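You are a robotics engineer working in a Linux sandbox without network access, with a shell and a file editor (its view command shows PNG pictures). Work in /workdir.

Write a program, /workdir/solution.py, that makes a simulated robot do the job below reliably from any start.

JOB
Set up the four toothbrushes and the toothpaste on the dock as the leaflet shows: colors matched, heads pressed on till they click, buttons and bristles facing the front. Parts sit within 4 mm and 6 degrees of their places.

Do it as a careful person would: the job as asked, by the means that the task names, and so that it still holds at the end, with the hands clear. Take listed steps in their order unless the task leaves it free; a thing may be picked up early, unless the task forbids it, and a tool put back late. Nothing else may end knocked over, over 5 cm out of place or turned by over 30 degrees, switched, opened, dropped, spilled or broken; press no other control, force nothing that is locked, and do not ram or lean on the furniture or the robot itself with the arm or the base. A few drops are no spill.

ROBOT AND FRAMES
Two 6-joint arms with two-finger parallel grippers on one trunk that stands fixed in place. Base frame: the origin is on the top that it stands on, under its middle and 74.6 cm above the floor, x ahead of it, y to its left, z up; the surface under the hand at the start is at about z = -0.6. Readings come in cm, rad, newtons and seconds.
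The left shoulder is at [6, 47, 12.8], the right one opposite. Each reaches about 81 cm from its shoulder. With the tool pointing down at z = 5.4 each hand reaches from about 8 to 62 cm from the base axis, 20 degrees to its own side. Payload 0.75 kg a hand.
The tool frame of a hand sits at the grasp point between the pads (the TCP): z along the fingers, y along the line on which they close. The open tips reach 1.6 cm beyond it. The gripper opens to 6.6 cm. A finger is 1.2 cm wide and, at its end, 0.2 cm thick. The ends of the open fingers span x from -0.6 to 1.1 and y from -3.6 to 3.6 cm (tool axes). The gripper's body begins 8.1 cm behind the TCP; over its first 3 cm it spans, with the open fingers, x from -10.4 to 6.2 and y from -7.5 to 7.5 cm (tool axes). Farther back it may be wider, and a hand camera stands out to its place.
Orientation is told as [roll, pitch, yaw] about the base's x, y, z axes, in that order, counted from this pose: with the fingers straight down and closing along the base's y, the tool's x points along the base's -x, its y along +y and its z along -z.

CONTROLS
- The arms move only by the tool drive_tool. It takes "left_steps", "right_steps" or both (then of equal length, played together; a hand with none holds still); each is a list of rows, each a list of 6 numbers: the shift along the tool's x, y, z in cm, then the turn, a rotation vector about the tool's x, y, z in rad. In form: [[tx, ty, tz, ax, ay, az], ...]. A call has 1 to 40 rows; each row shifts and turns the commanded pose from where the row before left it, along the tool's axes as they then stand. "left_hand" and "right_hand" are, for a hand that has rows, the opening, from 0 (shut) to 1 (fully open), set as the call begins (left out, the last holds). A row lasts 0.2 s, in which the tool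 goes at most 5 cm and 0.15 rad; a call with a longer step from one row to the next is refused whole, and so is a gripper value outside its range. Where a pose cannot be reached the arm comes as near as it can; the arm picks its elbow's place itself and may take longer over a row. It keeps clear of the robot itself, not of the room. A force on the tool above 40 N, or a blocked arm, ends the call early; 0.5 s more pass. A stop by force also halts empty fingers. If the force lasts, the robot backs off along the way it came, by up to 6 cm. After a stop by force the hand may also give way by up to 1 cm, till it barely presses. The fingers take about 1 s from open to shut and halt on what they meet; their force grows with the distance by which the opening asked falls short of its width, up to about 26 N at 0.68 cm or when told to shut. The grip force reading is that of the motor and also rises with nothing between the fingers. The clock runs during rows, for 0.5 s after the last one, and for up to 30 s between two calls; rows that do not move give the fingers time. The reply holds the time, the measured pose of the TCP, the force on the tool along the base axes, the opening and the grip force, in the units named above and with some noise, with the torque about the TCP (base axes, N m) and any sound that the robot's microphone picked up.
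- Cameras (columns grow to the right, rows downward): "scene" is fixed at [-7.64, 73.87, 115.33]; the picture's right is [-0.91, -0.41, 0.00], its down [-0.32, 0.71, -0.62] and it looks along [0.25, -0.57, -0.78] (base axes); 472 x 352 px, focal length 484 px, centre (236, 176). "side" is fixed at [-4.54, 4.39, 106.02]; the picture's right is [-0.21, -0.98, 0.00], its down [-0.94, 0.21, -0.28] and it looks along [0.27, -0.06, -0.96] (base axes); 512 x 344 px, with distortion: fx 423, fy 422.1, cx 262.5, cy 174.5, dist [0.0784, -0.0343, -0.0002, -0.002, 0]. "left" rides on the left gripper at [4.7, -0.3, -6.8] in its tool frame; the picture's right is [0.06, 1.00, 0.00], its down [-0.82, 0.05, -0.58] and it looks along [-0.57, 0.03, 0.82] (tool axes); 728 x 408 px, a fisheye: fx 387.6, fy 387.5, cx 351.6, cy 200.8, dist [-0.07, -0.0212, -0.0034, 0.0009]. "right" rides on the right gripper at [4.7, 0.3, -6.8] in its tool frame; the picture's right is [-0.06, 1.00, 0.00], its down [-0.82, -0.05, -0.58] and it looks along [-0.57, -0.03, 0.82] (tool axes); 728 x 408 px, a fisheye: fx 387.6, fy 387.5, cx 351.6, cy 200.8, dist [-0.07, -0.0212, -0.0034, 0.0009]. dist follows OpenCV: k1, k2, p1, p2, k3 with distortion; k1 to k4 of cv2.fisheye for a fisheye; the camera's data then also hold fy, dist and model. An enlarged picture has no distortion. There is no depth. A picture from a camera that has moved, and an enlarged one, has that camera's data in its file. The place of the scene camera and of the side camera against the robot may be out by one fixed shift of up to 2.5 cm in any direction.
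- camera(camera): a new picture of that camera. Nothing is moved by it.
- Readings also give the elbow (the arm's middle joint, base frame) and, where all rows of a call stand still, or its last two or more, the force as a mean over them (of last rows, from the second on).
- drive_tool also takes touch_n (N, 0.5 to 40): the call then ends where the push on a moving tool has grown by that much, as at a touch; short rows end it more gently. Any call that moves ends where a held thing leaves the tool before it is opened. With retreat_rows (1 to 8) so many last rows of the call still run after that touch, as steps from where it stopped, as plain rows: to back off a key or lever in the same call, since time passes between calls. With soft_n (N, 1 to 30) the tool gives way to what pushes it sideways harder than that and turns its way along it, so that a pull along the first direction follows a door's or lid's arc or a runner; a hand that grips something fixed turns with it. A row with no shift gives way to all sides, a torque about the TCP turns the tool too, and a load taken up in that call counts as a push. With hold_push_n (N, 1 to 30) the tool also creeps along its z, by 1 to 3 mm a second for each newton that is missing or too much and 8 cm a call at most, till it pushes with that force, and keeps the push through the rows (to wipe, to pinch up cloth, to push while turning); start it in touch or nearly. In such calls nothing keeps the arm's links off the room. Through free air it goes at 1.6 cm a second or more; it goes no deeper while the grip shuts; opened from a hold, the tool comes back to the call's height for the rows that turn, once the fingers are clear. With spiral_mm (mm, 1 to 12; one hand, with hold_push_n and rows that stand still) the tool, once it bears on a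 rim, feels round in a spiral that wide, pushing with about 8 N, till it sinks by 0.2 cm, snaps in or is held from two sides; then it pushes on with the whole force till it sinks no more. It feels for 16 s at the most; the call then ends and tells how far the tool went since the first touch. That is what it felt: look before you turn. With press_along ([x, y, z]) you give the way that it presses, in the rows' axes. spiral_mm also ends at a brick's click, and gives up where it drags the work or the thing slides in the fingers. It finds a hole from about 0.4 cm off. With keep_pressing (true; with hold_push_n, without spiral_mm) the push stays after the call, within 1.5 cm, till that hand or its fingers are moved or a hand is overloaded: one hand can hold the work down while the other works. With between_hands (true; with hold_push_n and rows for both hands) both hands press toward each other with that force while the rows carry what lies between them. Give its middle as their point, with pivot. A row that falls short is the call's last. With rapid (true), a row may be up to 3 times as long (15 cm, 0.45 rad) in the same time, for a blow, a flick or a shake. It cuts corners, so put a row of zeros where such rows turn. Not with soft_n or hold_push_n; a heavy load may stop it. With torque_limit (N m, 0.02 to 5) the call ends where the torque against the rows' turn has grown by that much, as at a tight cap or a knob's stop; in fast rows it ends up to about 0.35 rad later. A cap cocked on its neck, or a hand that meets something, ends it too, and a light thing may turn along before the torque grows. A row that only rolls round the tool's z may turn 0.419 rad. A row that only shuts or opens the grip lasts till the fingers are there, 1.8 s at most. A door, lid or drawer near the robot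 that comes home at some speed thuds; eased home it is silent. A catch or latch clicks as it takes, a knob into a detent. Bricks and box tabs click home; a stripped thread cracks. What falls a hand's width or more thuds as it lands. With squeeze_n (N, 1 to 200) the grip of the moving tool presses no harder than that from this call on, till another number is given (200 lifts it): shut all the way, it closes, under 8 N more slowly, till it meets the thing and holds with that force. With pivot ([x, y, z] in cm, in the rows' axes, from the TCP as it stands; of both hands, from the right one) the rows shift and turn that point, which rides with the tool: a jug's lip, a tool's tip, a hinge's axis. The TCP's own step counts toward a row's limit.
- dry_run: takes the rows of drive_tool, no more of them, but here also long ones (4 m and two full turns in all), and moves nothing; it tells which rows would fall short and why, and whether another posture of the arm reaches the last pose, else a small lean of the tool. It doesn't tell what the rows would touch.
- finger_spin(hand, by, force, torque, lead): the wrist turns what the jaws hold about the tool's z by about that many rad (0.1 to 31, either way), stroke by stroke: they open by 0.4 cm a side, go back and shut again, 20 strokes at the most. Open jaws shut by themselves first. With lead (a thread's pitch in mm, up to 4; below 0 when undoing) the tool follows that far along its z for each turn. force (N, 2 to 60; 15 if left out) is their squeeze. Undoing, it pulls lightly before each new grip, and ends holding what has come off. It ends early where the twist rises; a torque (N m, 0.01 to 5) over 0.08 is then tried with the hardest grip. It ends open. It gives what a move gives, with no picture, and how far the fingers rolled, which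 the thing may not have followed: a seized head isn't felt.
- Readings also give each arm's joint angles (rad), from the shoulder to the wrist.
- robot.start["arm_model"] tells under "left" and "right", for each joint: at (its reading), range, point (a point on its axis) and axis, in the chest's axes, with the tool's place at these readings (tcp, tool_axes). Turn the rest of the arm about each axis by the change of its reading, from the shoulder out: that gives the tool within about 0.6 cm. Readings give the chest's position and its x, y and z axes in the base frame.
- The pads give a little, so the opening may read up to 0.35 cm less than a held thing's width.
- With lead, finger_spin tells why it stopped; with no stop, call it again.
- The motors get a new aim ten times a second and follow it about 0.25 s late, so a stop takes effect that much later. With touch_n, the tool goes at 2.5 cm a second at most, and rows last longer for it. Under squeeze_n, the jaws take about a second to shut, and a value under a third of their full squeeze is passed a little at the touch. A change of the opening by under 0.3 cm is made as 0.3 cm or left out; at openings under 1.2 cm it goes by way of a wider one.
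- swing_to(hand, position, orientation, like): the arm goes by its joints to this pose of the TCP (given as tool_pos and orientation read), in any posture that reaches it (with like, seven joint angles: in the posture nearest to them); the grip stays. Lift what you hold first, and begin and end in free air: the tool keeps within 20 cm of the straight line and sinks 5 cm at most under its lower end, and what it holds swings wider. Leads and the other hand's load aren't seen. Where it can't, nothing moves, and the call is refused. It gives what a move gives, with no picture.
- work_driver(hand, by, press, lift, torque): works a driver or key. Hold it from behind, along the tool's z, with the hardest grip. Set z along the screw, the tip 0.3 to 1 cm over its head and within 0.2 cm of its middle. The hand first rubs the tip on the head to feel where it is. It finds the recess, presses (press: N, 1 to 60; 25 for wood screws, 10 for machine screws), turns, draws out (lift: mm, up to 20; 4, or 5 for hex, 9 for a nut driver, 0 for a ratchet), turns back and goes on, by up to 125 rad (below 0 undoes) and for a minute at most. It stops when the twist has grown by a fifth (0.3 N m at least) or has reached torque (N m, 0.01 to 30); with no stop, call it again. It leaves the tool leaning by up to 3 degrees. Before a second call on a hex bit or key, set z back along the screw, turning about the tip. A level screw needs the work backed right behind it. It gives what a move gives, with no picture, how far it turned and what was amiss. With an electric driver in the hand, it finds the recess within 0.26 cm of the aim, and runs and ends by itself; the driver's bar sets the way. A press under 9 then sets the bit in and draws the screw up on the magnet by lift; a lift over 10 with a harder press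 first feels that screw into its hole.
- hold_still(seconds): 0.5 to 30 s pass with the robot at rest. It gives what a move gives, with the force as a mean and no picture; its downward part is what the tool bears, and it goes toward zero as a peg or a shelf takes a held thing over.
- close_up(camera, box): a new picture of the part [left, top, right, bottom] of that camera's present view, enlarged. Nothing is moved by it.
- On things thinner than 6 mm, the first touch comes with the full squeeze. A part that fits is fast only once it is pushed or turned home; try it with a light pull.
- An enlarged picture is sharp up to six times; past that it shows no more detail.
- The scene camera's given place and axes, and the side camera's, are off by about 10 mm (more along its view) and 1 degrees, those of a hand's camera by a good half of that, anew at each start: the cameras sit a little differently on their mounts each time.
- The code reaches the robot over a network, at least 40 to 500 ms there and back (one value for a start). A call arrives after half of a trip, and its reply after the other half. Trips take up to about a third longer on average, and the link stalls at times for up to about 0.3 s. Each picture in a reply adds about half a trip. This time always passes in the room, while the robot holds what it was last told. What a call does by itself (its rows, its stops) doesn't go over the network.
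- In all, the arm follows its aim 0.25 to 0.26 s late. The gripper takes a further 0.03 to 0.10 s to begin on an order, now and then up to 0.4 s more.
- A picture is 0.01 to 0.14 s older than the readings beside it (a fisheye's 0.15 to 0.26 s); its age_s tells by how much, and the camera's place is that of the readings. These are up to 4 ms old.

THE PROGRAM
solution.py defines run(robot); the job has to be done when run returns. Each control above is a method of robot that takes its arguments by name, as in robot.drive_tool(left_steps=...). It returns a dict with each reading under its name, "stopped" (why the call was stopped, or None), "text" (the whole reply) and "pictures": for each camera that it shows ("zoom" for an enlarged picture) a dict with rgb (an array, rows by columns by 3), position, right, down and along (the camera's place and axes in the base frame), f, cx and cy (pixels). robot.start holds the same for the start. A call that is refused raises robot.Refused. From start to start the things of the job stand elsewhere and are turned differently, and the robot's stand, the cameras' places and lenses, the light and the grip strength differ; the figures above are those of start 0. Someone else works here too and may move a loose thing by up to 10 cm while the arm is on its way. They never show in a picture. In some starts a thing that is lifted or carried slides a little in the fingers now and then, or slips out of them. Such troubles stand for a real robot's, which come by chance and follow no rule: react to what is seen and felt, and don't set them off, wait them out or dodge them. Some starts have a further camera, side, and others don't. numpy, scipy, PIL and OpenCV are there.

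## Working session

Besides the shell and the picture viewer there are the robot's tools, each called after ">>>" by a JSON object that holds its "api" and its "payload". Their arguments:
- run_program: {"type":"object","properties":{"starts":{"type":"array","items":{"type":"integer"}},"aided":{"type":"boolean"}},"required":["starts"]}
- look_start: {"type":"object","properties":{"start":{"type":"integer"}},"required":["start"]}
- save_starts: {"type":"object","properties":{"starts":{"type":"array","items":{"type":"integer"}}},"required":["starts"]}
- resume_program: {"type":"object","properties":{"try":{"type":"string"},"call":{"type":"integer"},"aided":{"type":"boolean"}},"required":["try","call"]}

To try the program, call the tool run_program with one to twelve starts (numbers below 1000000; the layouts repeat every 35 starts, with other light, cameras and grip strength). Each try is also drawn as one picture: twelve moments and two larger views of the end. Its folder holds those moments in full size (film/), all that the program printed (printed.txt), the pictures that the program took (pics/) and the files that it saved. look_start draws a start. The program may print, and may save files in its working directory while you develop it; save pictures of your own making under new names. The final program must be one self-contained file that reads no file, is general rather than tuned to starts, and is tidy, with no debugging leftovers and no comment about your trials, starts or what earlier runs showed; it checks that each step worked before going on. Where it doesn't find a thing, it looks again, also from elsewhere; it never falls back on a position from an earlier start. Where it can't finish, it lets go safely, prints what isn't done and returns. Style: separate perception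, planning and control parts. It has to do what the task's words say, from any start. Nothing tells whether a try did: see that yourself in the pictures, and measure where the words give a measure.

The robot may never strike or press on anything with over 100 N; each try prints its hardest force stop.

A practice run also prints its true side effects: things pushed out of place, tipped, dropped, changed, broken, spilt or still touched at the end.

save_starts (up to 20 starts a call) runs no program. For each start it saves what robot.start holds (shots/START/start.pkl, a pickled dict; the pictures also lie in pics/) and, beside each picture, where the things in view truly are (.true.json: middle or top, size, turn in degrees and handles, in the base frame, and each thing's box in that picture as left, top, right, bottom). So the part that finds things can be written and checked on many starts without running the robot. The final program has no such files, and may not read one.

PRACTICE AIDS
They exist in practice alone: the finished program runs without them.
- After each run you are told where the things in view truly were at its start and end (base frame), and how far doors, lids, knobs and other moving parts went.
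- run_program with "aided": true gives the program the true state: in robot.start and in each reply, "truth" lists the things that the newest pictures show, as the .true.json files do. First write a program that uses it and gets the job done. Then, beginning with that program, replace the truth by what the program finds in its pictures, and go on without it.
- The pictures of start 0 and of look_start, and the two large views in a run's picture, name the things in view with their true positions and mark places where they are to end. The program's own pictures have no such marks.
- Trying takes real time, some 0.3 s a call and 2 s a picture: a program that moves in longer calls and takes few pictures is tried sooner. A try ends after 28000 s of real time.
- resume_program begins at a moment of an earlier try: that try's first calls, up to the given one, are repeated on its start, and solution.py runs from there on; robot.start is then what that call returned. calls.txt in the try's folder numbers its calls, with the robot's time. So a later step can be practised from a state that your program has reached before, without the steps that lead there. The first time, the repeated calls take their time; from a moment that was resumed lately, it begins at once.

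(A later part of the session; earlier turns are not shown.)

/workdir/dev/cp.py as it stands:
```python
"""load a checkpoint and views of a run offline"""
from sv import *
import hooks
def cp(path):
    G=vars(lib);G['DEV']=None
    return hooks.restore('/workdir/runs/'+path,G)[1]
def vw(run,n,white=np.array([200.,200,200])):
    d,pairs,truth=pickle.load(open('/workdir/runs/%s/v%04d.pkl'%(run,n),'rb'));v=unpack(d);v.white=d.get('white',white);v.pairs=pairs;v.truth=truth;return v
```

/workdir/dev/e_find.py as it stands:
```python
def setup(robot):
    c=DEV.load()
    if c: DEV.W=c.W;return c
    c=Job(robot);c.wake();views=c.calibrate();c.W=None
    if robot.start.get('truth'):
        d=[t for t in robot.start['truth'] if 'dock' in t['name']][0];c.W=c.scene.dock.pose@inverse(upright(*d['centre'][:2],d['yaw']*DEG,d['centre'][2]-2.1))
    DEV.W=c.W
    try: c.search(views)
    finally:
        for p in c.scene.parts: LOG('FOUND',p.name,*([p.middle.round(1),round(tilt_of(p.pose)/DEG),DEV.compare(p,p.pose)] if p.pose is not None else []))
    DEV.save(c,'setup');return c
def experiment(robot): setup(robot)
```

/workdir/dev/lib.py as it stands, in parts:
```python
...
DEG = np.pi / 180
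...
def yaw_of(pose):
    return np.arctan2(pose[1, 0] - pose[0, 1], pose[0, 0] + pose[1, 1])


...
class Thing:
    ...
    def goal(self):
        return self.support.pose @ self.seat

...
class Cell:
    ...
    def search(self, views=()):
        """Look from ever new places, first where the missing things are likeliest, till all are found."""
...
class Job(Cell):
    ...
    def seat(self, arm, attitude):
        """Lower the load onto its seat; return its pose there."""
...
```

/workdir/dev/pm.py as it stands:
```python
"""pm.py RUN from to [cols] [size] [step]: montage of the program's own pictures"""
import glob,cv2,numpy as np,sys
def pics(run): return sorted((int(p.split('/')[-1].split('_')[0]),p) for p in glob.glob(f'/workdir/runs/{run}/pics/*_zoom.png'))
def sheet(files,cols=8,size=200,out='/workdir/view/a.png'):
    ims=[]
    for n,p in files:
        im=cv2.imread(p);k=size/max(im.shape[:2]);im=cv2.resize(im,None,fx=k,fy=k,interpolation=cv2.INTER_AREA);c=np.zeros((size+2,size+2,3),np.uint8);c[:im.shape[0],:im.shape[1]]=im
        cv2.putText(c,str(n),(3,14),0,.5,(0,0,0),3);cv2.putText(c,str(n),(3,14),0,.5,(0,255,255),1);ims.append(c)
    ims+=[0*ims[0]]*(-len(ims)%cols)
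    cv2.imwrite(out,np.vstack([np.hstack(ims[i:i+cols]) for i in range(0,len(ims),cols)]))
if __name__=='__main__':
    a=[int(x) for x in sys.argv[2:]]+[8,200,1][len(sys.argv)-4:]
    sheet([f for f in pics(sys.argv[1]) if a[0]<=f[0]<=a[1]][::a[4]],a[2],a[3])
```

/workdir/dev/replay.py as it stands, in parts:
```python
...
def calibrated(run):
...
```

```bash
cd /workdir; cat dev/e_step.py; cat dev/hooks.py; cat dev/steps.txt dev/limit.txt; tail -3 runs/048_start124/calls.txt; python3 dev/pm.py 048_start128 477 495 6 300 1
```

```text
exec(open('/workdir/dev/e_find.py').read())
def experiment(robot):
    c=setup(robot)
    n=eval(open('/workdir/dev/steps.txt').read())
    if n==5: c.do_all();c.withdraw();LOG('END',[p.name for p in c.scene.parts if not p.done]);print('END')
    else:
        for i in n: c.do_step(c.scene.steps[i])
"""development hooks: logging and saving of views"""
import sys,pickle,time,traceback,numpy as np,cv2
np.set_printoptions(precision=3,suppress=True,linewidth=200)
class Dev:
    def __init__(s,robot,G):
        s.f=open('log.txt','a');s.G=G;s.n=0;s.line_up=True;s.setbacks=0;s.limit=eval(open('/workdir/dev/limit.txt').read());s.odd=None;s.t=0;s.truth=robot.start.get('truth');s.calls=0;s.robot=robot;s.start=robot.start;s.Refused=robot.Refused
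        G['LOG']=s.log;G['SHOW']=s.show;G['DEV']=s
    def __getattr__(s,name):
        def call(**k):
            s.calls+=1;r=getattr(s.robot,name)(**k);s.t=r.get('time_s',s.t);s.truth=r.get('truth',s.truth);s.last=r
            odd=[l for l in r['text'].split('\n') if l.strip() and not l.startswith(('stops so far','time_s','left_','right_','chest ','right joints','left joints'))]
            if odd and odd!=getattr(s,'odd',None) and name!='close_up' or 'ound' in r['text'] and name=='close_up' and 'round' not in r['text']: s.log('ODD',name,odd)
            if s.t>s.limit[0] or s.setbacks>s.limit[1]: s.limit=(9e9,9e9);raise SystemError('dev limit')
            return r
        return call
    def log(s,*a):
        s.setbacks+=a[0]=='SETBACK'
        print('%4d %6.1f %5.0f'%(s.calls,s.t,time.process_time()),*[round(float(x),3) if isinstance(x,(float,np.floating)) else x for x in a],file=s.f,flush=True)
    def show(s,tag,view,*pairs):
        same=getattr(s,'shown',None) is view if 'shown' in vars(s) else False
        im=s.im=s.im if same else view.rgb[...,::-1].copy();s.shown=view
        for (shape,pose),col in zip(pairs,[(0,255,0),(0,0,255),(255,255,0),(0,255,255)]*9):
            if pose is None: continue
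            e,_=s.G['visible_edges'](view,shape,pose,())
            for u in view.project(s.G['apply'](pose,e[:,:3])): cv2.circle(im,tuple(int(a) for a in np.round(u*8)),10,col,-1,cv2.LINE_AA,3)
        cv2.drawContours(im,cv2.findContours(view.free,cv2.RETR_LIST,cv2.CHAIN_APPROX_SIMPLE)[0],-1,(255,0,255),1)
        cv2.imwrite('v%04d_%s.jpg'%(s.calls,tag.replace(' ','_')),im)
        pickle.dump((s.pack(view),[(a.name,b) for a,b in pairs],s.truth),open('v%04d.pkl'%s.calls,'wb'))
    def pack(s,v): return dict(rgb=cv2.imencode('.png',v.rgb)[1],free=cv2.imencode('.png',v.free)[1],f=v.f,centre=v.centre,pose=v.pose,q=getattr(v,'q',None),side=getattr(v,'side',None),white=v.white)
    def save(s,obj,tag=''):
        """checkpoint: pickle with shapes, robot and classes by name"""
        G=s.G;names={id(v):k for k,v in G.items() if isinstance(v,G['Shape']) or (isinstance(v,type) and v.__module__==G['Shape'].__module__)}
        class P(pickle.Pickler):
            def persistent_id(p,o):
                if o is s: return 'DEV'
                if id(o) in names: return names[id(o)]
                if isinstance(o,np.ndarray) and o.dtype==np.uint8 and o.size>1e5: return ('im',cv2.imencode('.jpg' if o.ndim==3 else '.png',o,[cv2.IMWRITE_JPEG_QUALITY,98] if o.ndim==3 else [])[1].tobytes())
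        with open('cp%04d.pkl'%s.calls,'wb') as f: P(f).dump((s.calls,obj))
        s.log('CHECKPOINT',tag)
    def load(s):
        import os
        if s.start.get('time_s',1)==0: return None
        s.calls,obj=restore(open('/workdir/dev/resume.txt').read().strip(),s.G);return obj
def restore(path,G):
    class U(pickle.Unpickler):
        def persistent_load(u,k): return G.get(k) if isinstance(k,str) else cv2.imdecode(np.frombuffer(k[1],np.uint8),-1)
    return U(open(path,'rb')).load()
def compare(s,thing,pose):
    """truth minus estimate, for aided runs"""
    G=s.G
    if not s.truth or vars(s).get('W') is None: return ''
    key={'head':'brush head','cover':'head cover'}.get(thing.shape.name,thing.shape.name)
    m=(pose@G['up'](thing.shape.height/2))[:3,3];T=[(G['apply'](s.W,np.array([t['centre']]))[0]-m,t) for t in s.truth if key in t['name']]
    T=[a for a in T if G['norm'](a[0])<2]
    if not T: return ''
    d,t=T[0];return '| T %s tilt %s'%(d.round(2),t['tilt'])+(' dyaw %.1f'%np.degrees(G['wrap'](np.radians(t['yaw'])+G['yaw_of'](s.W)-G['yaw_of'](pose))) if t['tilt']<10 and key in('brush head','handle','dock') else '')
Dev.compare=compare
5
5000,14
2142 3271.0 s drive_tool
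2143 3271.1 s close_up
2144 3277.3 s drive_tool
```

View /workdir/view/a.png

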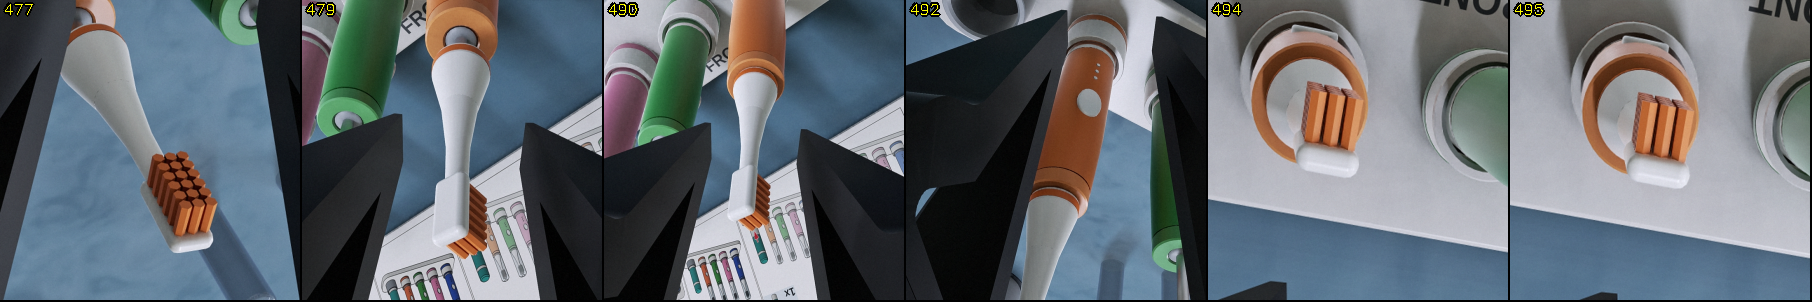

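```bash
cd /workdir; cat dev/e_find.py; cd dev; python3 - <<'EOF'
from replay import *
j=calibrated('048_start124');D=j.scene.dock.pose;print(D[:3,3],yaw_of(D)/DEG)
for p in j.scene.steps[0]: print(p.name,p.goal[:3,3])
EOF
cd ..; python3 dev/pm.py 048_start124 900 2150 12 150 7
```

```text
def setup(robot):
    c=DEV.load()
    if c: DEV.W=c.W;return c
    c=Job(robot);c.wake();views=c.calibrate();c.W=None
    if robot.start.get('truth'):
        d=[t for t in robot.start['truth'] if 'dock' in t['name']][0];c.W=c.scene.dock.pose@inverse(upright(*d['centre'][:2],d['yaw']*DEG,d['centre'][2]-2.1))
    DEV.W=c.W
    try: c.search(views)
    finally:
        for p in c.scene.parts: LOG('FOUND',p.name,*([p.middle.round(1),round(tilt_of(p.pose)/DEG),DEV.compare(p,p.pose)] if p.pose is not None else []))
    DEV.save(c,'setup');return c
def experiment(robot): setup(robot)
[39.026 -4.085  0.   ] -89.71245504946008
blue handle [38.963  8.415  1.42 ]
pink handle [38.993  2.415  1.42 ]
green handle [39.023 -3.585  1.42 ]
orange handle [39.053 -9.585  1.42 ]
```

View /workdir/view/a.png

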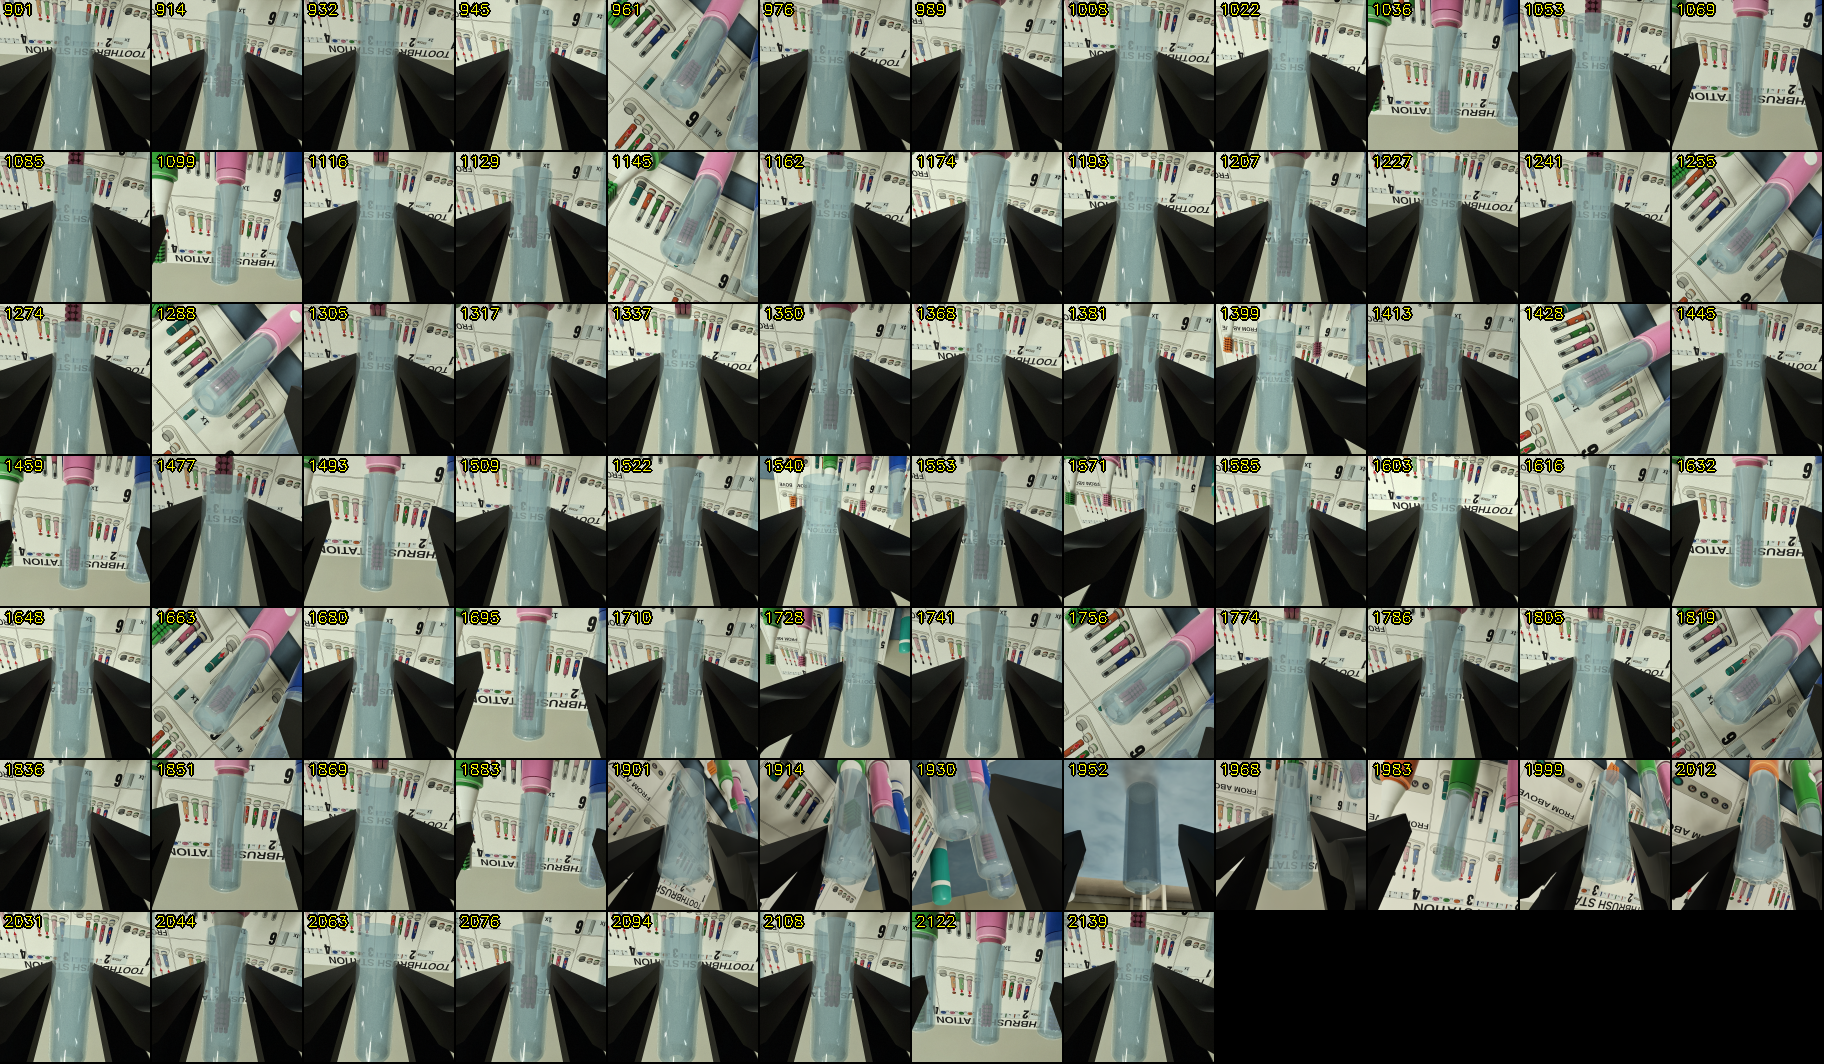

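```bash
cd /workdir/dev; python3 - <<'EOF'
from pm import *
P=dict(pics('048_start124'))
sheet([(n,P[n]) for n in (961,1036,1145,1255,1459,1663)],3,600)
EOF
```

```text
(no output)
```

View /workdir/view/a.png

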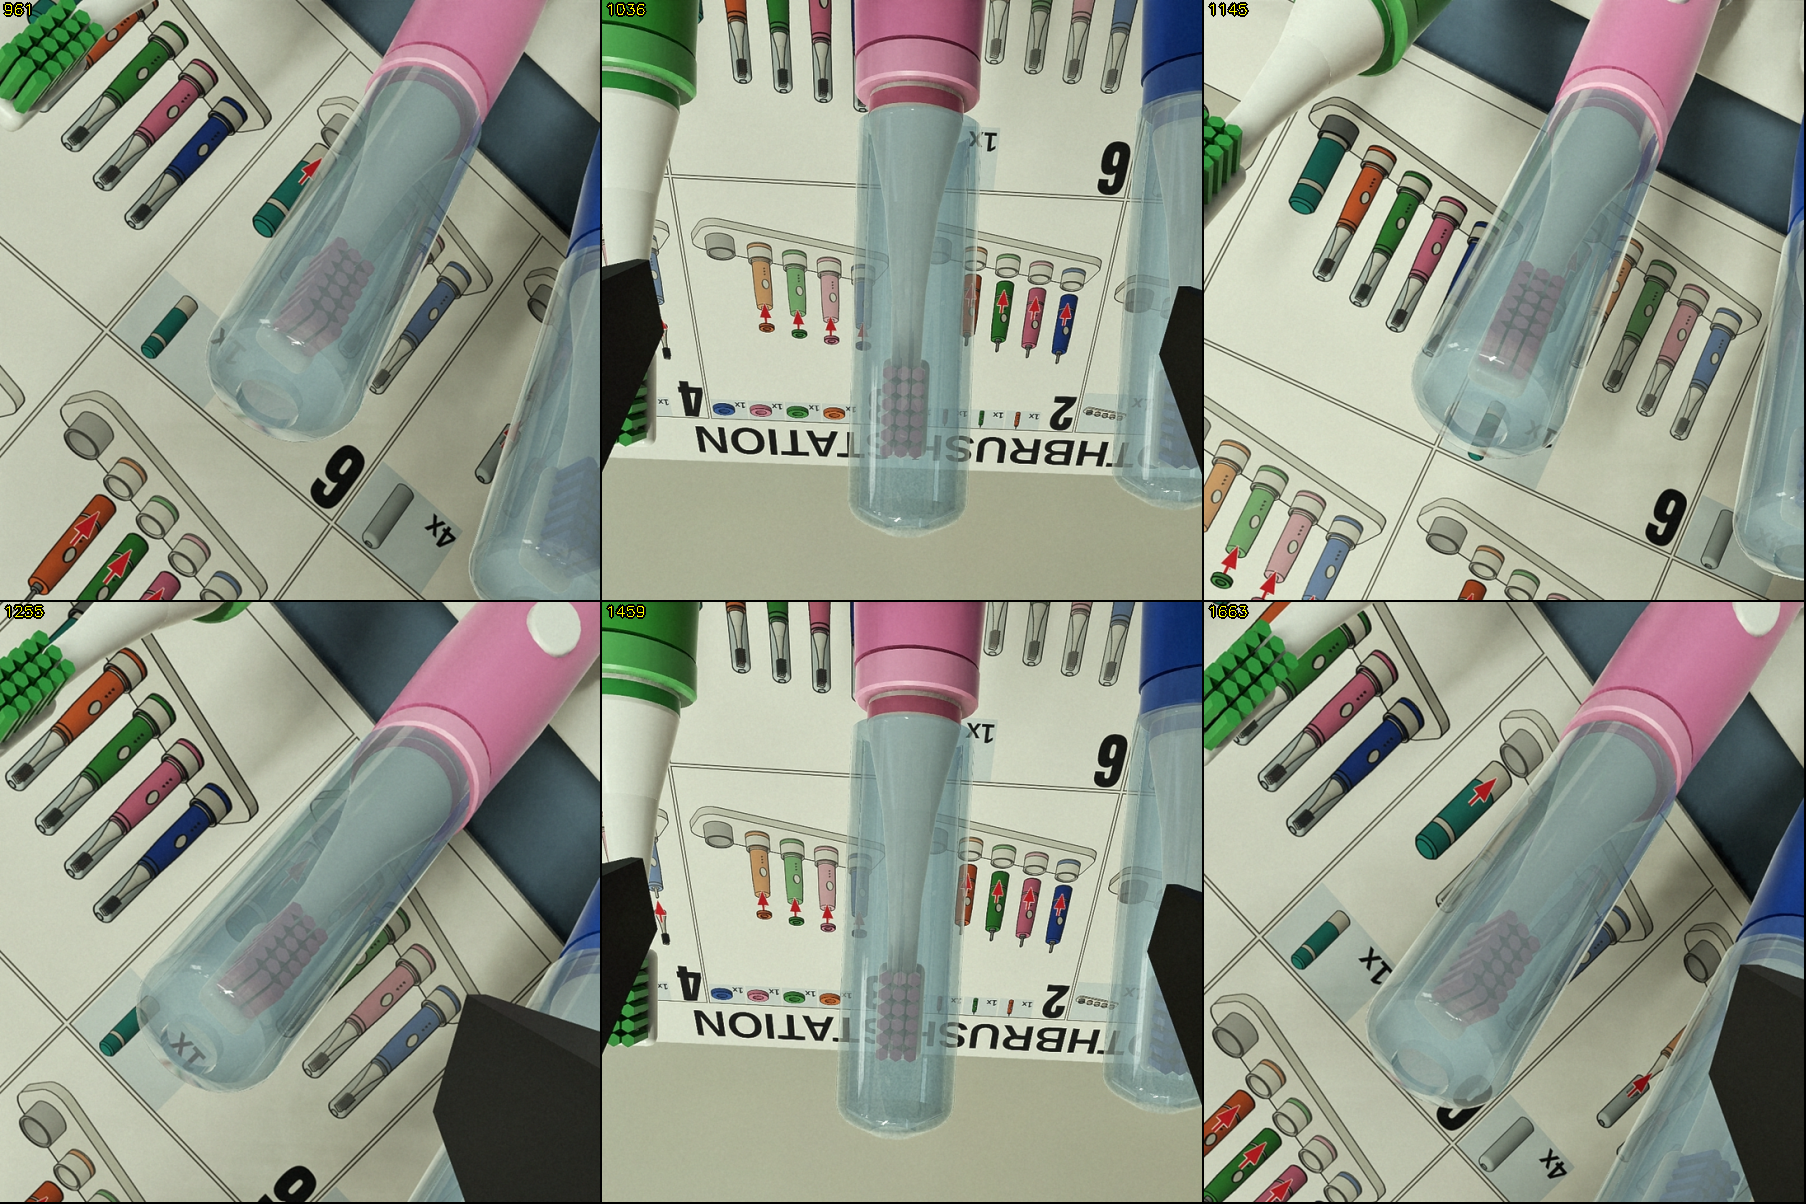

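```bash
cd /workdir; ls -d runs/0[34]*/log.txt | cut -c6-8 | uniq -c; python3 - <<'EOF'
import glob,re,numpy as np,collections
rows=[];hs=[];seat=[];cnt=collections.Counter()
for f in sorted(glob.glob('runs/0[34]*/log.txt')):
    if int(f[5:8])<34: continue
    L=open(f).read().split('\n');name=None;fr=None
    for i,l in enumerate(L):
        m=re.search(r'  refit (\w+) (\w+)',l)
        if m: name=m[2]
        m=re.search(r'  from (\S+) (\S+)',l)
        if m:
            fr=(float(m[1]),float(m[2]));m=re.search(r'  fine (\S+).*tilt (\S+) dyaw (\S+)',L[i+1])
            cnt[name,'fine' in L[i+1]]+=1
            if m: (rows if name=='head' else hs).append(fr+(float(m[3]),float(m[2]),float(m[1])))
        m=re.search(r'on seat clear cover \S+ \S+ \(array\(\[([^\]]*)\]',l)
        if m:
            z=float(m[1].split(',')[2]);seat.append(z)
            if z>.25: print(f[5:-8],l[:190])
print(cnt,len(seat),np.percentile(seat,[1,5,50,95,99]))
for nm,R in(('head',np.array(rows)),('handle',np.array(hs))):
    print(nm,len(R))
    for e0,e1 in((0,15),(15,25),(25,35),(35,45),(45,55),(55,65),(65,75),(75,91)):
        s=''
        for a0,a1 in((0,15),(15,30),(30,45),(45,60),(60,90),(90,181)):
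            k=(R[:,1]>=e0)&(R[:,1]<e1)&(abs(R[:,0])>=a0)&(abs(R[:,0])<a1)
            s+='  %3d %4.1f %4.1f |'%(k.sum(),np.sqrt((R[k,2]**2).mean()),abs(R[k,2]).max()) if k.any() else ' '*16+'|'
        print(e0,e1,s)
EOF
```

```text
      1 030
      1 031
      4 032
      4 033
      4 034
      4 035
      2 036
      6 037
      1 038
      8 039
     10 040
      8 042
      1 043
      1 044
     10 045
      8 046
035_start12  366  708.7    61   on seat clear cover 0.761 1.0 (array([-0.063, -0.135,  0.579,  0.024, -0.006, -0.   ]), '| T [-0.19  0.09 -0.09] tilt 2') elev 25
035_start12  401  764.4    67   on seat clear cover 0.803 1.0 (array([-0.084, -0.031,  0.601,  0.01 , -0.045,  0.   ]), '| T [-0.1  -0.13 -0.14] tilt 3') elev 28
035_start12  427  805.1    69   on seat clear cover 0.767 0.983 (array([-0.076, -0.118,  0.56 ,  0.024,  0.024, -0.   ]), '| T [-0.26  0.09 -0.05] tilt 2') elev 27
035_start12  486  894.9    75   on seat clear cover 0.714 0.967 (array([-0.123, -0.193,  0.667,  0.005,  0.016, -0.   ]), '| T [-0.29  0.21 -0.13] tilt 1') elev 17
035_start12  543  979.1    82   on seat clear cover 0.671 0.952 (array([-0.041, -0.204,  0.627,  0.006,  0.011, -0.   ]), '| T [-0.35  0.24 -0.12] tilt 0') elev 24
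035_start12  604 1069.0    86   on seat clear cover 0.761 1.0 (array([-0.125, -0.059,  0.581,  0.016,  0.002, -0.   ]), '| T [-0.14  0.09 -0.09] tilt 2') elev 26
035_start12  661 1151.1    92   on seat clear cover 0.792 1.0 (array([-0.153,  0.092,  0.687,  0.028, -0.031,  0.   ]), '| T [-0.16 -0.06 -0.14] tilt 2') elev 19
035_start15  427  778.0    64   on seat clear cover 0.766 1.0 (array([ 0.092,  0.033,  0.614,  0.012, -0.005,  0.   ]), '| T [-0.02  0.1  -0.1 ] tilt 1') elev 28
035_start15  488  864.6    69   on seat clear cover 0.758 1.0 (array([ 0.206, -0.071,  0.63 ,  0.029,  0.024,  0.   ]), '| T [-0.02  0.01 -0.11] tilt 2') elev 24
035_start15  519  914.9    74   on seat clear cover 0.774 1.0 (array([-0.034,  0.078,  0.624,  0.02 , -0.003,  0.   ]), '| T [-0.11  0.02 -0.12] tilt 0') elev 25
035_start15  543  948.1    76   on seat clear cover 0.772 1.0 (array([ 0.089,  0.127,  0.65 ,  0.025, -0.   , -0.   ]), '| T [-0.12  0.05 -0.15] tilt 0') elev 27
035_start15  596 1021.9    84   on seat clear cover 0.705 1.0 (array([ 0.032,  0.117,  0.628,  0.028, -0.005,  0.   ]), '| T [-0.05  0.09 -0.14] tilt 0') elev 23
035_start28  479  987.4    90   on seat clear cover 0.721 1.0 (array([-0.149, -0.224,  0.579, -0.01 , -0.008,  0.   ]), '| T [-0.21  0.02 -0.  ] tilt 1') elev 24
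035_start28  536 1083.8    98   on seat clear cover 0.651 1.0 (array([-0.056,  0.009,  0.594,  0.013,  0.002, -0.   ]), '| T [-0.38  0.05 -0.12] tilt 2') elev 22
035_start28  593 1182.0   106   on seat clear cover 0.709 1.0 (array([-0.109, -0.261,  0.642,  0.02 , -0.01 ,  0.   ]), '| T [-0.09  0.02 -0.14] tilt 2') elev 25
035_start28  626 1241.8   109   on seat clear cover 0.684 1.0 (array([-0.112,  0.137,  0.617, -0.019,  0.004, -0.   ]), '| T [-0.13 -0.02 -0.05] tilt 0') elev 26
035_start28  650 1281.3   112   on seat clear cover 0.72 1.0 (array([-0.148, -0.188,  0.575, -0.005, -0.005, -0.   ]), '| T [-0.15  0.02  0.01] tilt 1') elev 28
035_start28  710 1390.7   121   on seat clear cover 0.684 1.0 (array([ 0.   ,  0.015,  0.338, -0.002, -0.004,  0.   ]), '| T [-0.39  0.11  0.14] tilt 1') elev 29
035_start28  743 1451.1   126   on seat clear cover 0.716 1.0 (array([-0.069, -0.051,  0.592,  0.012, -0.032,  0.   ]), '| T [-0.2   0.02 -0.09] tilt 3') elev 24
035_start31  380  705.4    55   on seat clear cover 0.722 1.0 (array([ 0.032, -0.074,  0.65 ,  0.005,  0.012,  0.   ]), '| T [-0.31 -0.12 -0.09] tilt 1') elev 22
035_start31  437  801.3    64   on seat clear cover 0.67 1.0 (array([-0.107, -0.15 ,  0.675, -0.003, -0.012,  0.   ]), '| T [-0.32 -0.17 -0.09] tilt 1') elev 22
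035_start31  474  862.0    71   on seat clear cover 0.697 1.0 (array([-0.204, -0.033,  0.629, -0.014, -0.002,  0.   ]), '| T [-0.36 -0.06 -0.06] tilt 1') elev 26
035_start31  513  931.9    76   on seat clear cover 0.694 1.0 (array([-0.088, -0.034,  0.584, -0.029, -0.029,  0.   ]), '| T [-0.21 -0.12 -0.1 ] tilt 3') elev 25
037_start2  875 1378.6   108   on seat clear cover 0.73 1.0 (array([-0.057,  0.168,  0.713,  0.007,  0.002, -0.   ]), '| T [-0.03 -0.07 -0.25] tilt 0') elev 27
039_start13  994 2125.3   131   on seat clear cover 0.805 1.0 (array([-0.041, -0.18 ,  0.664,  0.021, -0.002, -0.   ]), '| T [-0.2  -0.27 -0.15] tilt 3') elev 27
039_start29 1021 2145.7   155   on seat clear cover 0.727 1.0 (array([-0.096, -0.042,  0.598, -0.009, -0.042, -0.   ]), '| T [-0.03 -0.21 -0.04] tilt 3') elev 26
039_start39  765 1492.1    92   on seat clear cover 0.769 1.0 (array([-0.025,  0.139,  0.688,  0.006, -0.002,  0.   ]), '| T [-0.04 -0.12 -0.07] tilt 0') elev 25
039_start42 1144 2022.2   156   on seat clear cover 0.705 0.888 (array([-0.056,  0.18 ,  0.627,  0.009, -0.021,  0.   ]), '| T [-0.06 -0.2  -0.1 ] tilt 1') elev 25
039_start42 1186 2090.5   160   on seat clear cover 0.726 1.0 (array([ 0.19 , -0.058,  0.633, -0.014,  0.033,  0.   ]), '| T [-0.16 -0.03 -0.08] tilt 2') elev 24
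039_start42 1228 2157.4   164   on seat clear cover 0.614 0.959 (array([ 0.073,  0.002,  0.692, -0.02 , -0.013, -0.   ]), '| T [ 0.09 -0.   -0.21] tilt 0') elev 26
039_start9 1063 2206.1   151   on seat clear cover 0.744 0.947 (array([ 0.045,  0.11 ,  0.67 ,  0.006, -0.005,  0.   ]), '| T [-0.06 -0.17 -0.11] tilt 1') elev 16
040_start10 1190 2374.2   183   on seat clear cover 0.637 1.0 (array([-0.136, -0.106,  0.706,  0.007, -0.04 ,  0.   ]), '| T [-0.14  0.01 -0.13] tilt 2') elev 23
040_start10 1231 2444.8   189   on seat clear cover 0.686 0.937 (array([-0.048,  0.133,  0.587,  0.002, -0.011,  0.   ]), '| T [-0.11 -0.12 -0.09] tilt 0') elev 29
040_start10 1312 2594.1   203   on seat clear cover 0.777 1.0 (array([ 0.012,  0.086,  0.643, -0.005, -0.009, -0.   ]), '| T [-0.15 -0.04 -0.17] tilt 0') elev 28
040_start10 1365 2682.3   212   on seat clear cover 0.77 1.0 (array([-0.144, -0.014,  0.623,  0.022, -0.024,  0.   ]), '| T [-0.12  0.03 -0.16] tilt 2') elev 20
040_start11  831 1596.5   120   on seat clear cover 0.698 1.0 (array([-0.239,  0.131,  0.756,  0.025, -0.019, -0.   ]), '| T [-0.08 -0.01 -0.17] tilt 1') elev 28
040_start11  875 1680.4   128   on seat clear cover 0.657 0.842 (array([-0.04 ,  0.086,  0.644, -0.005,  0.029,  0.   ]), '| T [-0.08 -0.22 -0.03] tilt 0') elev 28
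040_start11  968 1861.0   138   on seat clear cover 0.736 1.0 (array([-0.078,  0.134,  0.708,  0.02 , -0.01 ,  0.   ]), '| T [-0.07 -0.06 -0.15] tilt 0') elev 25
040_start11 1051 2013.6   153   on seat clear cover 0.718 0.886 (array([ 0.006, -0.067,  0.576,  0.068,  0.017,  0.   ]), '| T [-0.18 -0.04 -0.16] tilt 3') elev 23
040_start17  943 1576.1   127   on seat clear cover 0.636 0.948 (array([-0.065, -0.086,  0.827,  0.002, -0.015,  0.   ]), '| T [-0.14  0.14 -0.19] tilt 1') elev 23
040_start17  980 1640.5   131   on seat clear cover 0.629 0.814 (array([-0.17 ,  0.08 ,  0.581, -0.001, -0.023,  0.   ]), '| T [-0.2  -0.01 -0.13] tilt 0') elev 22
040_start18  924 1804.3   122   on seat clear cover 0.746 1.0 (array([-0.07 ,  0.048,  0.642,  0.004, -0.038,  0.   ]), '| T [-0.07 -0.14 -0.12] tilt 3') elev 21
040_start18  995 1925.0   131   on seat clear cover 0.658 1.0 (array([-0.077, -0.111,  0.671,  0.025, -0.009,  0.   ]), '| T [ 0.01 -0.23 -0.19] tilt 2') elev 24
040_start18 1107 2116.1   147   on seat clear cover 0.75 1.0 (array([-0.051,  0.004,  0.587,  0.011,  0.003, -0.   ]), '| T [ 0.04 -0.   -0.13] tilt 1') elev 24
040_start19  737 1205.6    89   on seat clear cover 0.697 1.0 (array([ 0.075,  0.075,  0.537,  0.   ,  0.018, -0.   ]), '| T [-0.53 -0.01 -0.11] tilt 3') elev 29
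040_start19  814 1324.5   101   on seat clear cover 0.592 1.0 (array([ 0.033, -0.05 ,  0.721,  0.009, -0.008, -0.   ]), '| T [-0.5  -0.09 -0.11] tilt 3') elev 20
040_start19  859 1394.0   104   on seat clear cover 0.603 1.0 (array([ 0.051,  0.092,  0.668, -0.005, -0.011,  0.   ]), '| T [-0.59  0.04 -0.13] tilt 3') elev 16
040_start19  937 1506.6   112   on seat clear cover 0.701 1.0 (array([ 0.108,  0.056,  0.521, -0.008,  0.01 ,  0.   ]), '| T [-0.59 -0.05  0.09] tilt 2') elev 18
040_start19  982 1576.7   118   on seat clear cover 0.663 1.0 (array([-0.025,  0.014,  0.766,  0.   , -0.024, -0.   ]), '| T [-0.52  0.01 -0.18] tilt 2') elev 17
040_start19 1132 1808.6   142   on seat clear cover 0.744 0.959 (array([-0.149, -0.014,  0.727,  0.006, -0.033,  0.   ]), '| T [-0.07 -0.14 -0.07] tilt 0') elev 27
040_start30 1018 1714.5   121   on seat clear cover 0.648 0.96 (array([-0.133, -0.051,  0.626,  0.02 , -0.042, -0.   ]), '| T [-0.13  0.06 -0.08] tilt 3') elev 19
042_start20 1058 1831.5   166   on seat clear cover 0.768 1.0 (array([-0.181,  0.054,  0.725,  0.021, -0.001, -0.   ]), '| T [ 0.02  0.05 -0.13] tilt 2') elev 19
042_start20 1128 1938.7   173   on seat clear cover 0.75 1.0 (array([-0.081,  0.028,  0.585,  0.006, -0.006, -0.   ]), '| T [-0.42 -0.04 -0.  ] tilt 3') elev -2
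042_start21  919 1680.2   122   on seat clear cover 0.769 1.0 (array([-0.073, -0.111,  0.648, -0.013, -0.044,  0.   ]), '| T [-0.29  0.16 -0.  ] tilt 3') elev 21
042_start21 1179 2183.1   157   on seat clear cover 0.665 1.0 (array([-0.053, -0.191,  0.662, -0.005, -0.016,  0.   ]), '| T [-0.26  0.27  0.04] tilt 3') elev 19
042_start24  949 1525.5   115   on seat clear cover 0.726 1.0 (array([-0.075,  0.01 ,  0.607, -0.02 , -0.041, -0.   ]), '| T [-0.24 -0.    0.  ] tilt 3') elev 30
042_start24  984 1576.9   118   on seat clear cover 0.717 1.0 (array([ 0.007, -0.054,  0.556,  0.015,  0.005, -0.   ]), '| T [-0.33  0.06  0.01] tilt 4') elev 24
042_start24 1181 1892.8   142   on seat clear cover 0.774 1.0 (array([-0.038, -0.054,  0.474,  0.021, -0.013,  0.   ]), '| T [-0.28  0.02 -0.02] tilt 2') elev 36
042_start24 1221 1961.6   145   on seat clear cover 0.722 0.949 (array([-0.061, -0.114,  0.606,  0.05 , -0.017, -0.   ]), '| T [-0.15 -0.18 -0.23] tilt 3') elev 18
042_start24 1253 2010.1   147   on seat clear cover 0.732 1.0 (array([ 0.148,  0.141,  0.515,  0.002,  0.028, -0.   ]), '| T [-0.2  -0.04 -0.02] tilt 2') elev 28
042_start26  959 1841.0   152   on seat clear cover 0.751 1.0 (array([-0.049,  0.136,  0.843,  0.009, -0.012,  0.   ]), '| T [ 0.25  0.11 -0.3 ] tilt 4') elev 17
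042_start33 1025 2081.9   145   on seat clear cover 0.451 1.0 (array([-0.038, -0.033,  1.942, -0.001, -0.036, -0.   ]), '') elev 20
045_start12  763 1285.9   102   on seat clear cover 0.725 1.0 (array([-0.098,  0.095,  0.693, -0.004,  0.   , -0.   ]), '| T [-0.19 -0.12 -0.1 ] tilt 0') elev 28
045_start12  832 1396.1   112   on seat clear cover 0.836 1.0 (array([ 0.008,  0.112,  0.656,  0.007,  0.003, -0.   ]), '| T [-0.12 -0.07 -0.14] tilt 0') elev 21
045_start27  848 1623.2   142   on seat clear cover 0.736 1.0 (array([ 0.127,  0.008,  0.706,  0.005,  0.035, -0.   ]), '| T [ 0.09 -0.03 -0.14] tilt 2') elev 24
045_start27  881 1678.0   149   on seat clear cover 0.755 1.0 (array([-0.25 , -0.05 ,  0.616,  0.014, -0.042,  0.   ]), '| T [-0.02  0.04 -0.28] tilt 2') elev 24
045_start27  913 1727.4   155   on seat clear cover 0.809 1.0 (array([0.092, 0.013, 0.657, 0.007, 0.001, 0.   ]), '| T [ 0.01  0.09 -0.19] tilt 1') elev 24
045_start34  830 1916.9   111   on seat clear cover 0.822 1.0 (array([-0.073,  0.119,  0.674,  0.006, -0.016,  0.   ]), '| T [-0.05 -0.03 -0.24] tilt 0') elev 20
045_start34  906 2071.5   125   on seat clear cover 0.691 1.0 (array([-0.113,  0.098,  0.702,  0.017, -0.037, -0.   ]), '| T [-0.09 -0.07 -0.03] tilt 2') elev 24
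045_start41  784 1421.8   107   on seat clear cover 0.673 1.0 (array([ 0.105, -0.022,  0.758,  0.019,  0.037,  0.   ]), '| T [-0.02 -0.09 -0.23] tilt 3') elev 28
045_start41  815 1471.3   112   on seat clear cover 0.693 1.0 (array([-0.072, -0.092,  0.576,  0.015,  0.009, -0.   ]), '| T [-0.17  0.15 -0.07] tilt 2') elev 23
045_start41  919 1645.9   125   on seat clear cover 0.768 1.0 (array([-0.076, -0.047,  0.552, -0.002, -0.002, -0.   ]), '| T [-0.26 -0.17  0.04] tilt 3') elev 27
045_start41  951 1693.8   129   on seat clear cover 0.783 1.0 (array([-0.052, -0.079,  0.569,  0.018,  0.016, -0.   ]), '| T [-0.34 -0.12  0.05] tilt 4') elev 25
045_start41  983 1744.1   135   on seat clear cover 0.727 1.0 (array([-0.071, -0.066,  0.644,  0.015, -0.005,  0.   ]), '| T [-0.33 -0.14 -0.03] tilt 1') elev 25
045_start41 1021 1803.2   139   on seat clear cover 0.756 1.0 (array([-0.102, -0.023,  0.722, -0.012, -0.006, -0.   ]), '| T [-0.04 -0.05 -0.11] tilt 0') elev 27
045_start60  757 1556.8   104   on seat clear cover 0.729 1.0 (array([-0.034, -0.037,  0.653,  0.012, -0.015, -0.   ]), '| T [-0.06  0.04 -0.15] tilt 1') elev 20
045_start65  981 1588.0   150   on seat clear cover 0.682 1.0 (array([ 0.112, -0.085,  0.669,  0.   ,  0.033, -0.   ]), '| T [-0.21 -0.04 -0.13] tilt 3') elev 28
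045_start8  870 1562.3   117   on seat clear cover 0.733 1.0 (array([ 0.059,  0.153,  0.687, -0.004, -0.012,  0.   ]), '| T [-0.22 -0.2  -0.21] tilt 0') elev 24
045_start8  977 1768.3   150   on seat clear cover 0.733 1.0 (array([ 0.09 ,  0.177,  0.626,  0.011,  0.006, -0.   ]), '| T [-0.25 -0.09 -0.02] tilt 0') elev 21
045_start8 1067 1916.6   164   on seat clear cover 0.724 1.0 (array([ 0.175,  0.012,  0.602,  0.028, -0.016,  0.   ]), '| T [-0.11  0.04 -0.16] tilt 2') elev 26
045_start8 1099 1959.5   168   on seat clear cover 0.694 1.0 (array([ 0.084,  0.08 ,  0.632,  0.041, -0.004, -0.   ]), '| T [-0.12  0.06 -0.19] tilt 3') elev 23
046_start22  967 1820.5   131   on seat clear cover 0.765 1.0 (array([ 0.013, -0.124,  0.578,  0.004,  0.005,  0.   ]), '| T [-0.35 -0.05  0.06] tilt 3') elev -1
046_start32  915 1752.8   132   on seat clear cover 0.814 1.0 (array([ 0.01 , -0.122,  0.655,  0.036,  0.002,  0.   ]), '| T [-0.15  0.07 -0.07] tilt 3') elev 19
046_start32  946 1807.6   137   on seat clear cover 0.758 1.0 (array([ 0.015, -0.015,  0.525,  0.011, -0.013,  0.   ]), '| T [-0.16  0.16  0.03] tilt 4') elev 27
046_start32  977 1856.9   143   on seat clear cover 0.748 1.0 (array([ 0.091, -0.21 ,  0.555, -0.012, -0.006,  0.   ]), '| T [-0.16  0.22  0.01] tilt 1') elev 27
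046_start48  778 1301.4   119   on seat clear cover 0.675 1.0 (array([ 0.033, -0.045,  0.649,  0.007,  0.014,  0.   ]), '| T [ 0.15  0.14 -0.16] tilt 1') elev 25
046_start48  846 1405.0   126   on seat clear cover 0.707 1.0 (array([ 0.114, -0.179,  0.714,  0.009,  0.027,  0.   ]), '| T [-0.02 -0.13 -0.24] tilt 2') elev 23
046_start48 1174 1987.2   224   on seat clear cover 0.712 1.0 (array([-0.214, -0.003,  0.62 ,  0.007, -0.024,  0.   ]), '| T [-0.02 -0.26 -0.03] tilt 2') elev 26
046_start48 1236 2088.2   230   on seat clear cover 0.739 1.0 (array([-0.014, -0.161,  0.577,  0.023, -0.   ,  0.   ]), '| T [ 0.02 -0.18 -0.06] tilt 2') elev 20
046_start57  821 1571.3   117   on seat clear cover 0.683 1.0 (array([-0.097, -0.266,  0.736,  0.017,  0.002,  0.   ]), '| T [-0.32 -0.03 -0.04] tilt 2') elev 17
046_start57  894 1704.5   130   on seat clear cover 0.694 1.0 (array([ 0.021,  0.   ,  0.732, -0.018, -0.002,  0.   ]), '| T [ 0.   -0.07 -0.05] tilt 0') elev 20
046_start57  937 1783.8   138   on seat clear cover 0.785 1.0 (array([-0.007,  0.088,  0.623,  0.002, -0.005, -0.   ]), '| T [-0.17 -0.07 -0.01] tilt 0') elev 32
046_start57 1013 1969.1   172   on seat clear cover 0.698 1.0 (array([ 0.023, -0.027,  0.831, -0.008,  0.002,  0.   ]), '| T [-0.16 -0.04 -0.11] tilt 0') elev 28
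046_start57 1055 2046.4   178   on seat clear cover 0.649 1.0 (array([-0.023,  0.132,  0.67 , -0.02 , -0.001, -0.   ]), '| T [-0.24 -0.03 -0.06] tilt 0') elev 26
046_start58  924 1614.4   163   on seat clear cover 0.745 1.0 (array([ 0.131,  0.154,  0.682, -0.002, -0.006, -0.   ]), '| T [-0.   -0.01 -0.17] tilt 0') elev 21
046_start67  856 1584.3   125   on seat clear cover 0.761 1.0 (array([ 0.03 , -0.047,  0.597,  0.013, -0.01 , -0.   ]), '| T [-0.11  0.14 -0.1 ] tilt 4') elev 21
046_start67  979 1784.8   135   on seat clear cover 0.704 1.0 (array([-0.117,  0.023,  0.381,  0.023, -0.013,  0.   ]), '| T [-0.38 -0.24  0.02] tilt 3') elev 30
Counter({('handle', True): 1374, ('head', True): 649, ('head', False): 262, ('handle', False): 191}) 462 [-0.17195 -0.1259  -0.046    0.68675  0.76112]
head 322
0 15                 |                |                |                |                |                |
15 25     4  8.0 13.5 |                |    2  1.1  1.1 |                |                |    1  1.6  1.6 |
25 35     1  1.4  1.4 |    4  0.4  0.5 |    4  1.0  1.8 |    5  1.0  1.9 |    4  1.0  1.4 |    6  0.7  1.1 |
35 45    39  0.8  2.0 |   55  0.6  1.6 |   22  0.8  2.2 |    5  1.2  1.7 |    6 27.4 50.1 |    4  0.9  1.5 |
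45 55    15  0.6  1.3 |   31  0.6  1.3 |   18  0.5  1.1 |   10  0.6  1.1 |   13  0.5  0.9 |    2  0.4  0.5 |
55 65     3  0.3  0.3 |    8  0.4  0.7 |    7  0.7  1.0 |    9  0.4  0.6 |    6  0.4  0.9 |    5  0.4  0.6 |
65 75                 |    2  0.7  0.8 |    1  0.3  0.3 |    1  0.7  0.7 |    3  0.6  1.1 |    1  1.1  1.1 |
75 91     1  0.3  0.3 |    1  0.3  0.3 |                |    3  0.3  0.3 |    5  0.5  0.9 |   15 20.8 80.7 |
handle 1369
0 15     2  1.1  1.6 |    1  0.1  0.1 |                |                |                |                |
15 25    28  0.6  1.5 |   65  0.7  1.8 |   48  1.2  2.7 |                |                |                |
25 35    50  1.1  2.4 |  125  1.0  6.0 |  115  1.1  2.8 |                |                |                |
35 45    87  1.1  2.4 |  313  4.6 78.6 |   82  1.0  2.5 |                |                |                |
45 55   195  1.3  2.8 |  218  1.0  5.2 |   32  0.8  2.1 |                |                |                |
55 65                 |                |                |                |                |                |
65 75                 |                |                |                |                |                |
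75 91                 |                |                |                |                |                |
```

```bash
cd /workdir; python3 - <<'EOF'
import glob,re,numpy as np,collections
stale=collections.Counter()
for f in sorted(glob.glob('runs/0[34]*/log.txt')):
    if int(f[5:8])<34: continue
    L=open(f).read().split('\n');name=None;fresh={}
    for i,l in enumerate(L):
        m=re.search(r'  refit (\w+) (\w+)',l)
        if m: name=m[2]
        if 'TWIST' in l or 'PUT' in l: fresh={}
        if '  fine' in l: fresh[name]=1
        if '  skew' in l: stale[tuple(sorted(fresh))]+=1
        m=re.search(r'  fine (\S+).*tilt (\S+) dyaw (\S+)',l)
        if m and abs(float(m[3]))>3.2: print(f[5:-8],name,L[i-2][:4],L[i-2][18:60],L[i-1][18:50],l[18:80])
print(stale)
EOF
```

```text
035_start12 head  301   front 0 0 1.481 1.481   from 7.586 20.118   fine 7.25 | T [-0.24 -0.02 -0.08] tilt 1 dyaw -7.6
035_start15 head  180   front 0 22 0.741 -0.83   from 124.847 82.549   fine -20.0 | T [ 0.05  0.34 -0.18] tilt 0 dyaw 80.7
035_start15 head  330   front 0 0 1.686 1.686   from -13.648 21.822   fine -14.25 | T [-0.07  0.03 -0.17] tilt 1 dyaw 13.5
039_start39 head  712   front 0 5 0.467 0.422   from -84.453 39.82   fine -5.5 | T [-0.15  0.14 -0.07] tilt 1 dyaw -44.7
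040_start17 handle  590   front 0 1 1.005 0.319   from -28.076 34.622   fine 8.535 | T [-0.14  0.15 -0.08] tilt 0 dyaw 6.0
040_start19 handle  244   front 1 0 1.21 1.21   from -26.947 44.014   fine 3.136 | T [-0.32 -0.07 -0.27] tilt 0 dyaw 6.1
040_start30 head  398   front 0 4 1.085 1.061   from -67.74 41.195   fine 4.0 | T [-0.28  0.05  0.04] tilt 2 dyaw -50.1
040_start30 handle  410   front 0 0 0.815 0.815   from -23.561 39.488   fine -6.431 | T [-0.17  0.07  0.17] tilt 0 dyaw 7.1
042_start22 handle  228   front 1 0 1.344 1.344   from -20.053 43.681   fine 2.564 | T [-0.25 -0.   -0.22] tilt 0 dyaw 4.2
046_start22 handle  193   front 1 0 1.079 1.079   from 20.283 50.096   fine -5.02 | T [-0.28 -0.01 -0.06] tilt 0 dyaw -5.2
046_start32 handle  136   front 1 0 1.266 1.266   from -23.143 35.867   fine 5.953 | T [-0.11  0.02 -0.1 ] tilt 0 dyaw 4.5
046_start44 handle  210   front 1 0 1.893 1.893   from 28.216 42.681   fine -1.062 | T [ 0.11 -0.03 -0.09] tilt 0 dyaw 78.6
Counter({('handle', 'head'): 480, ('handle',): 51, ('head',): 12})
```

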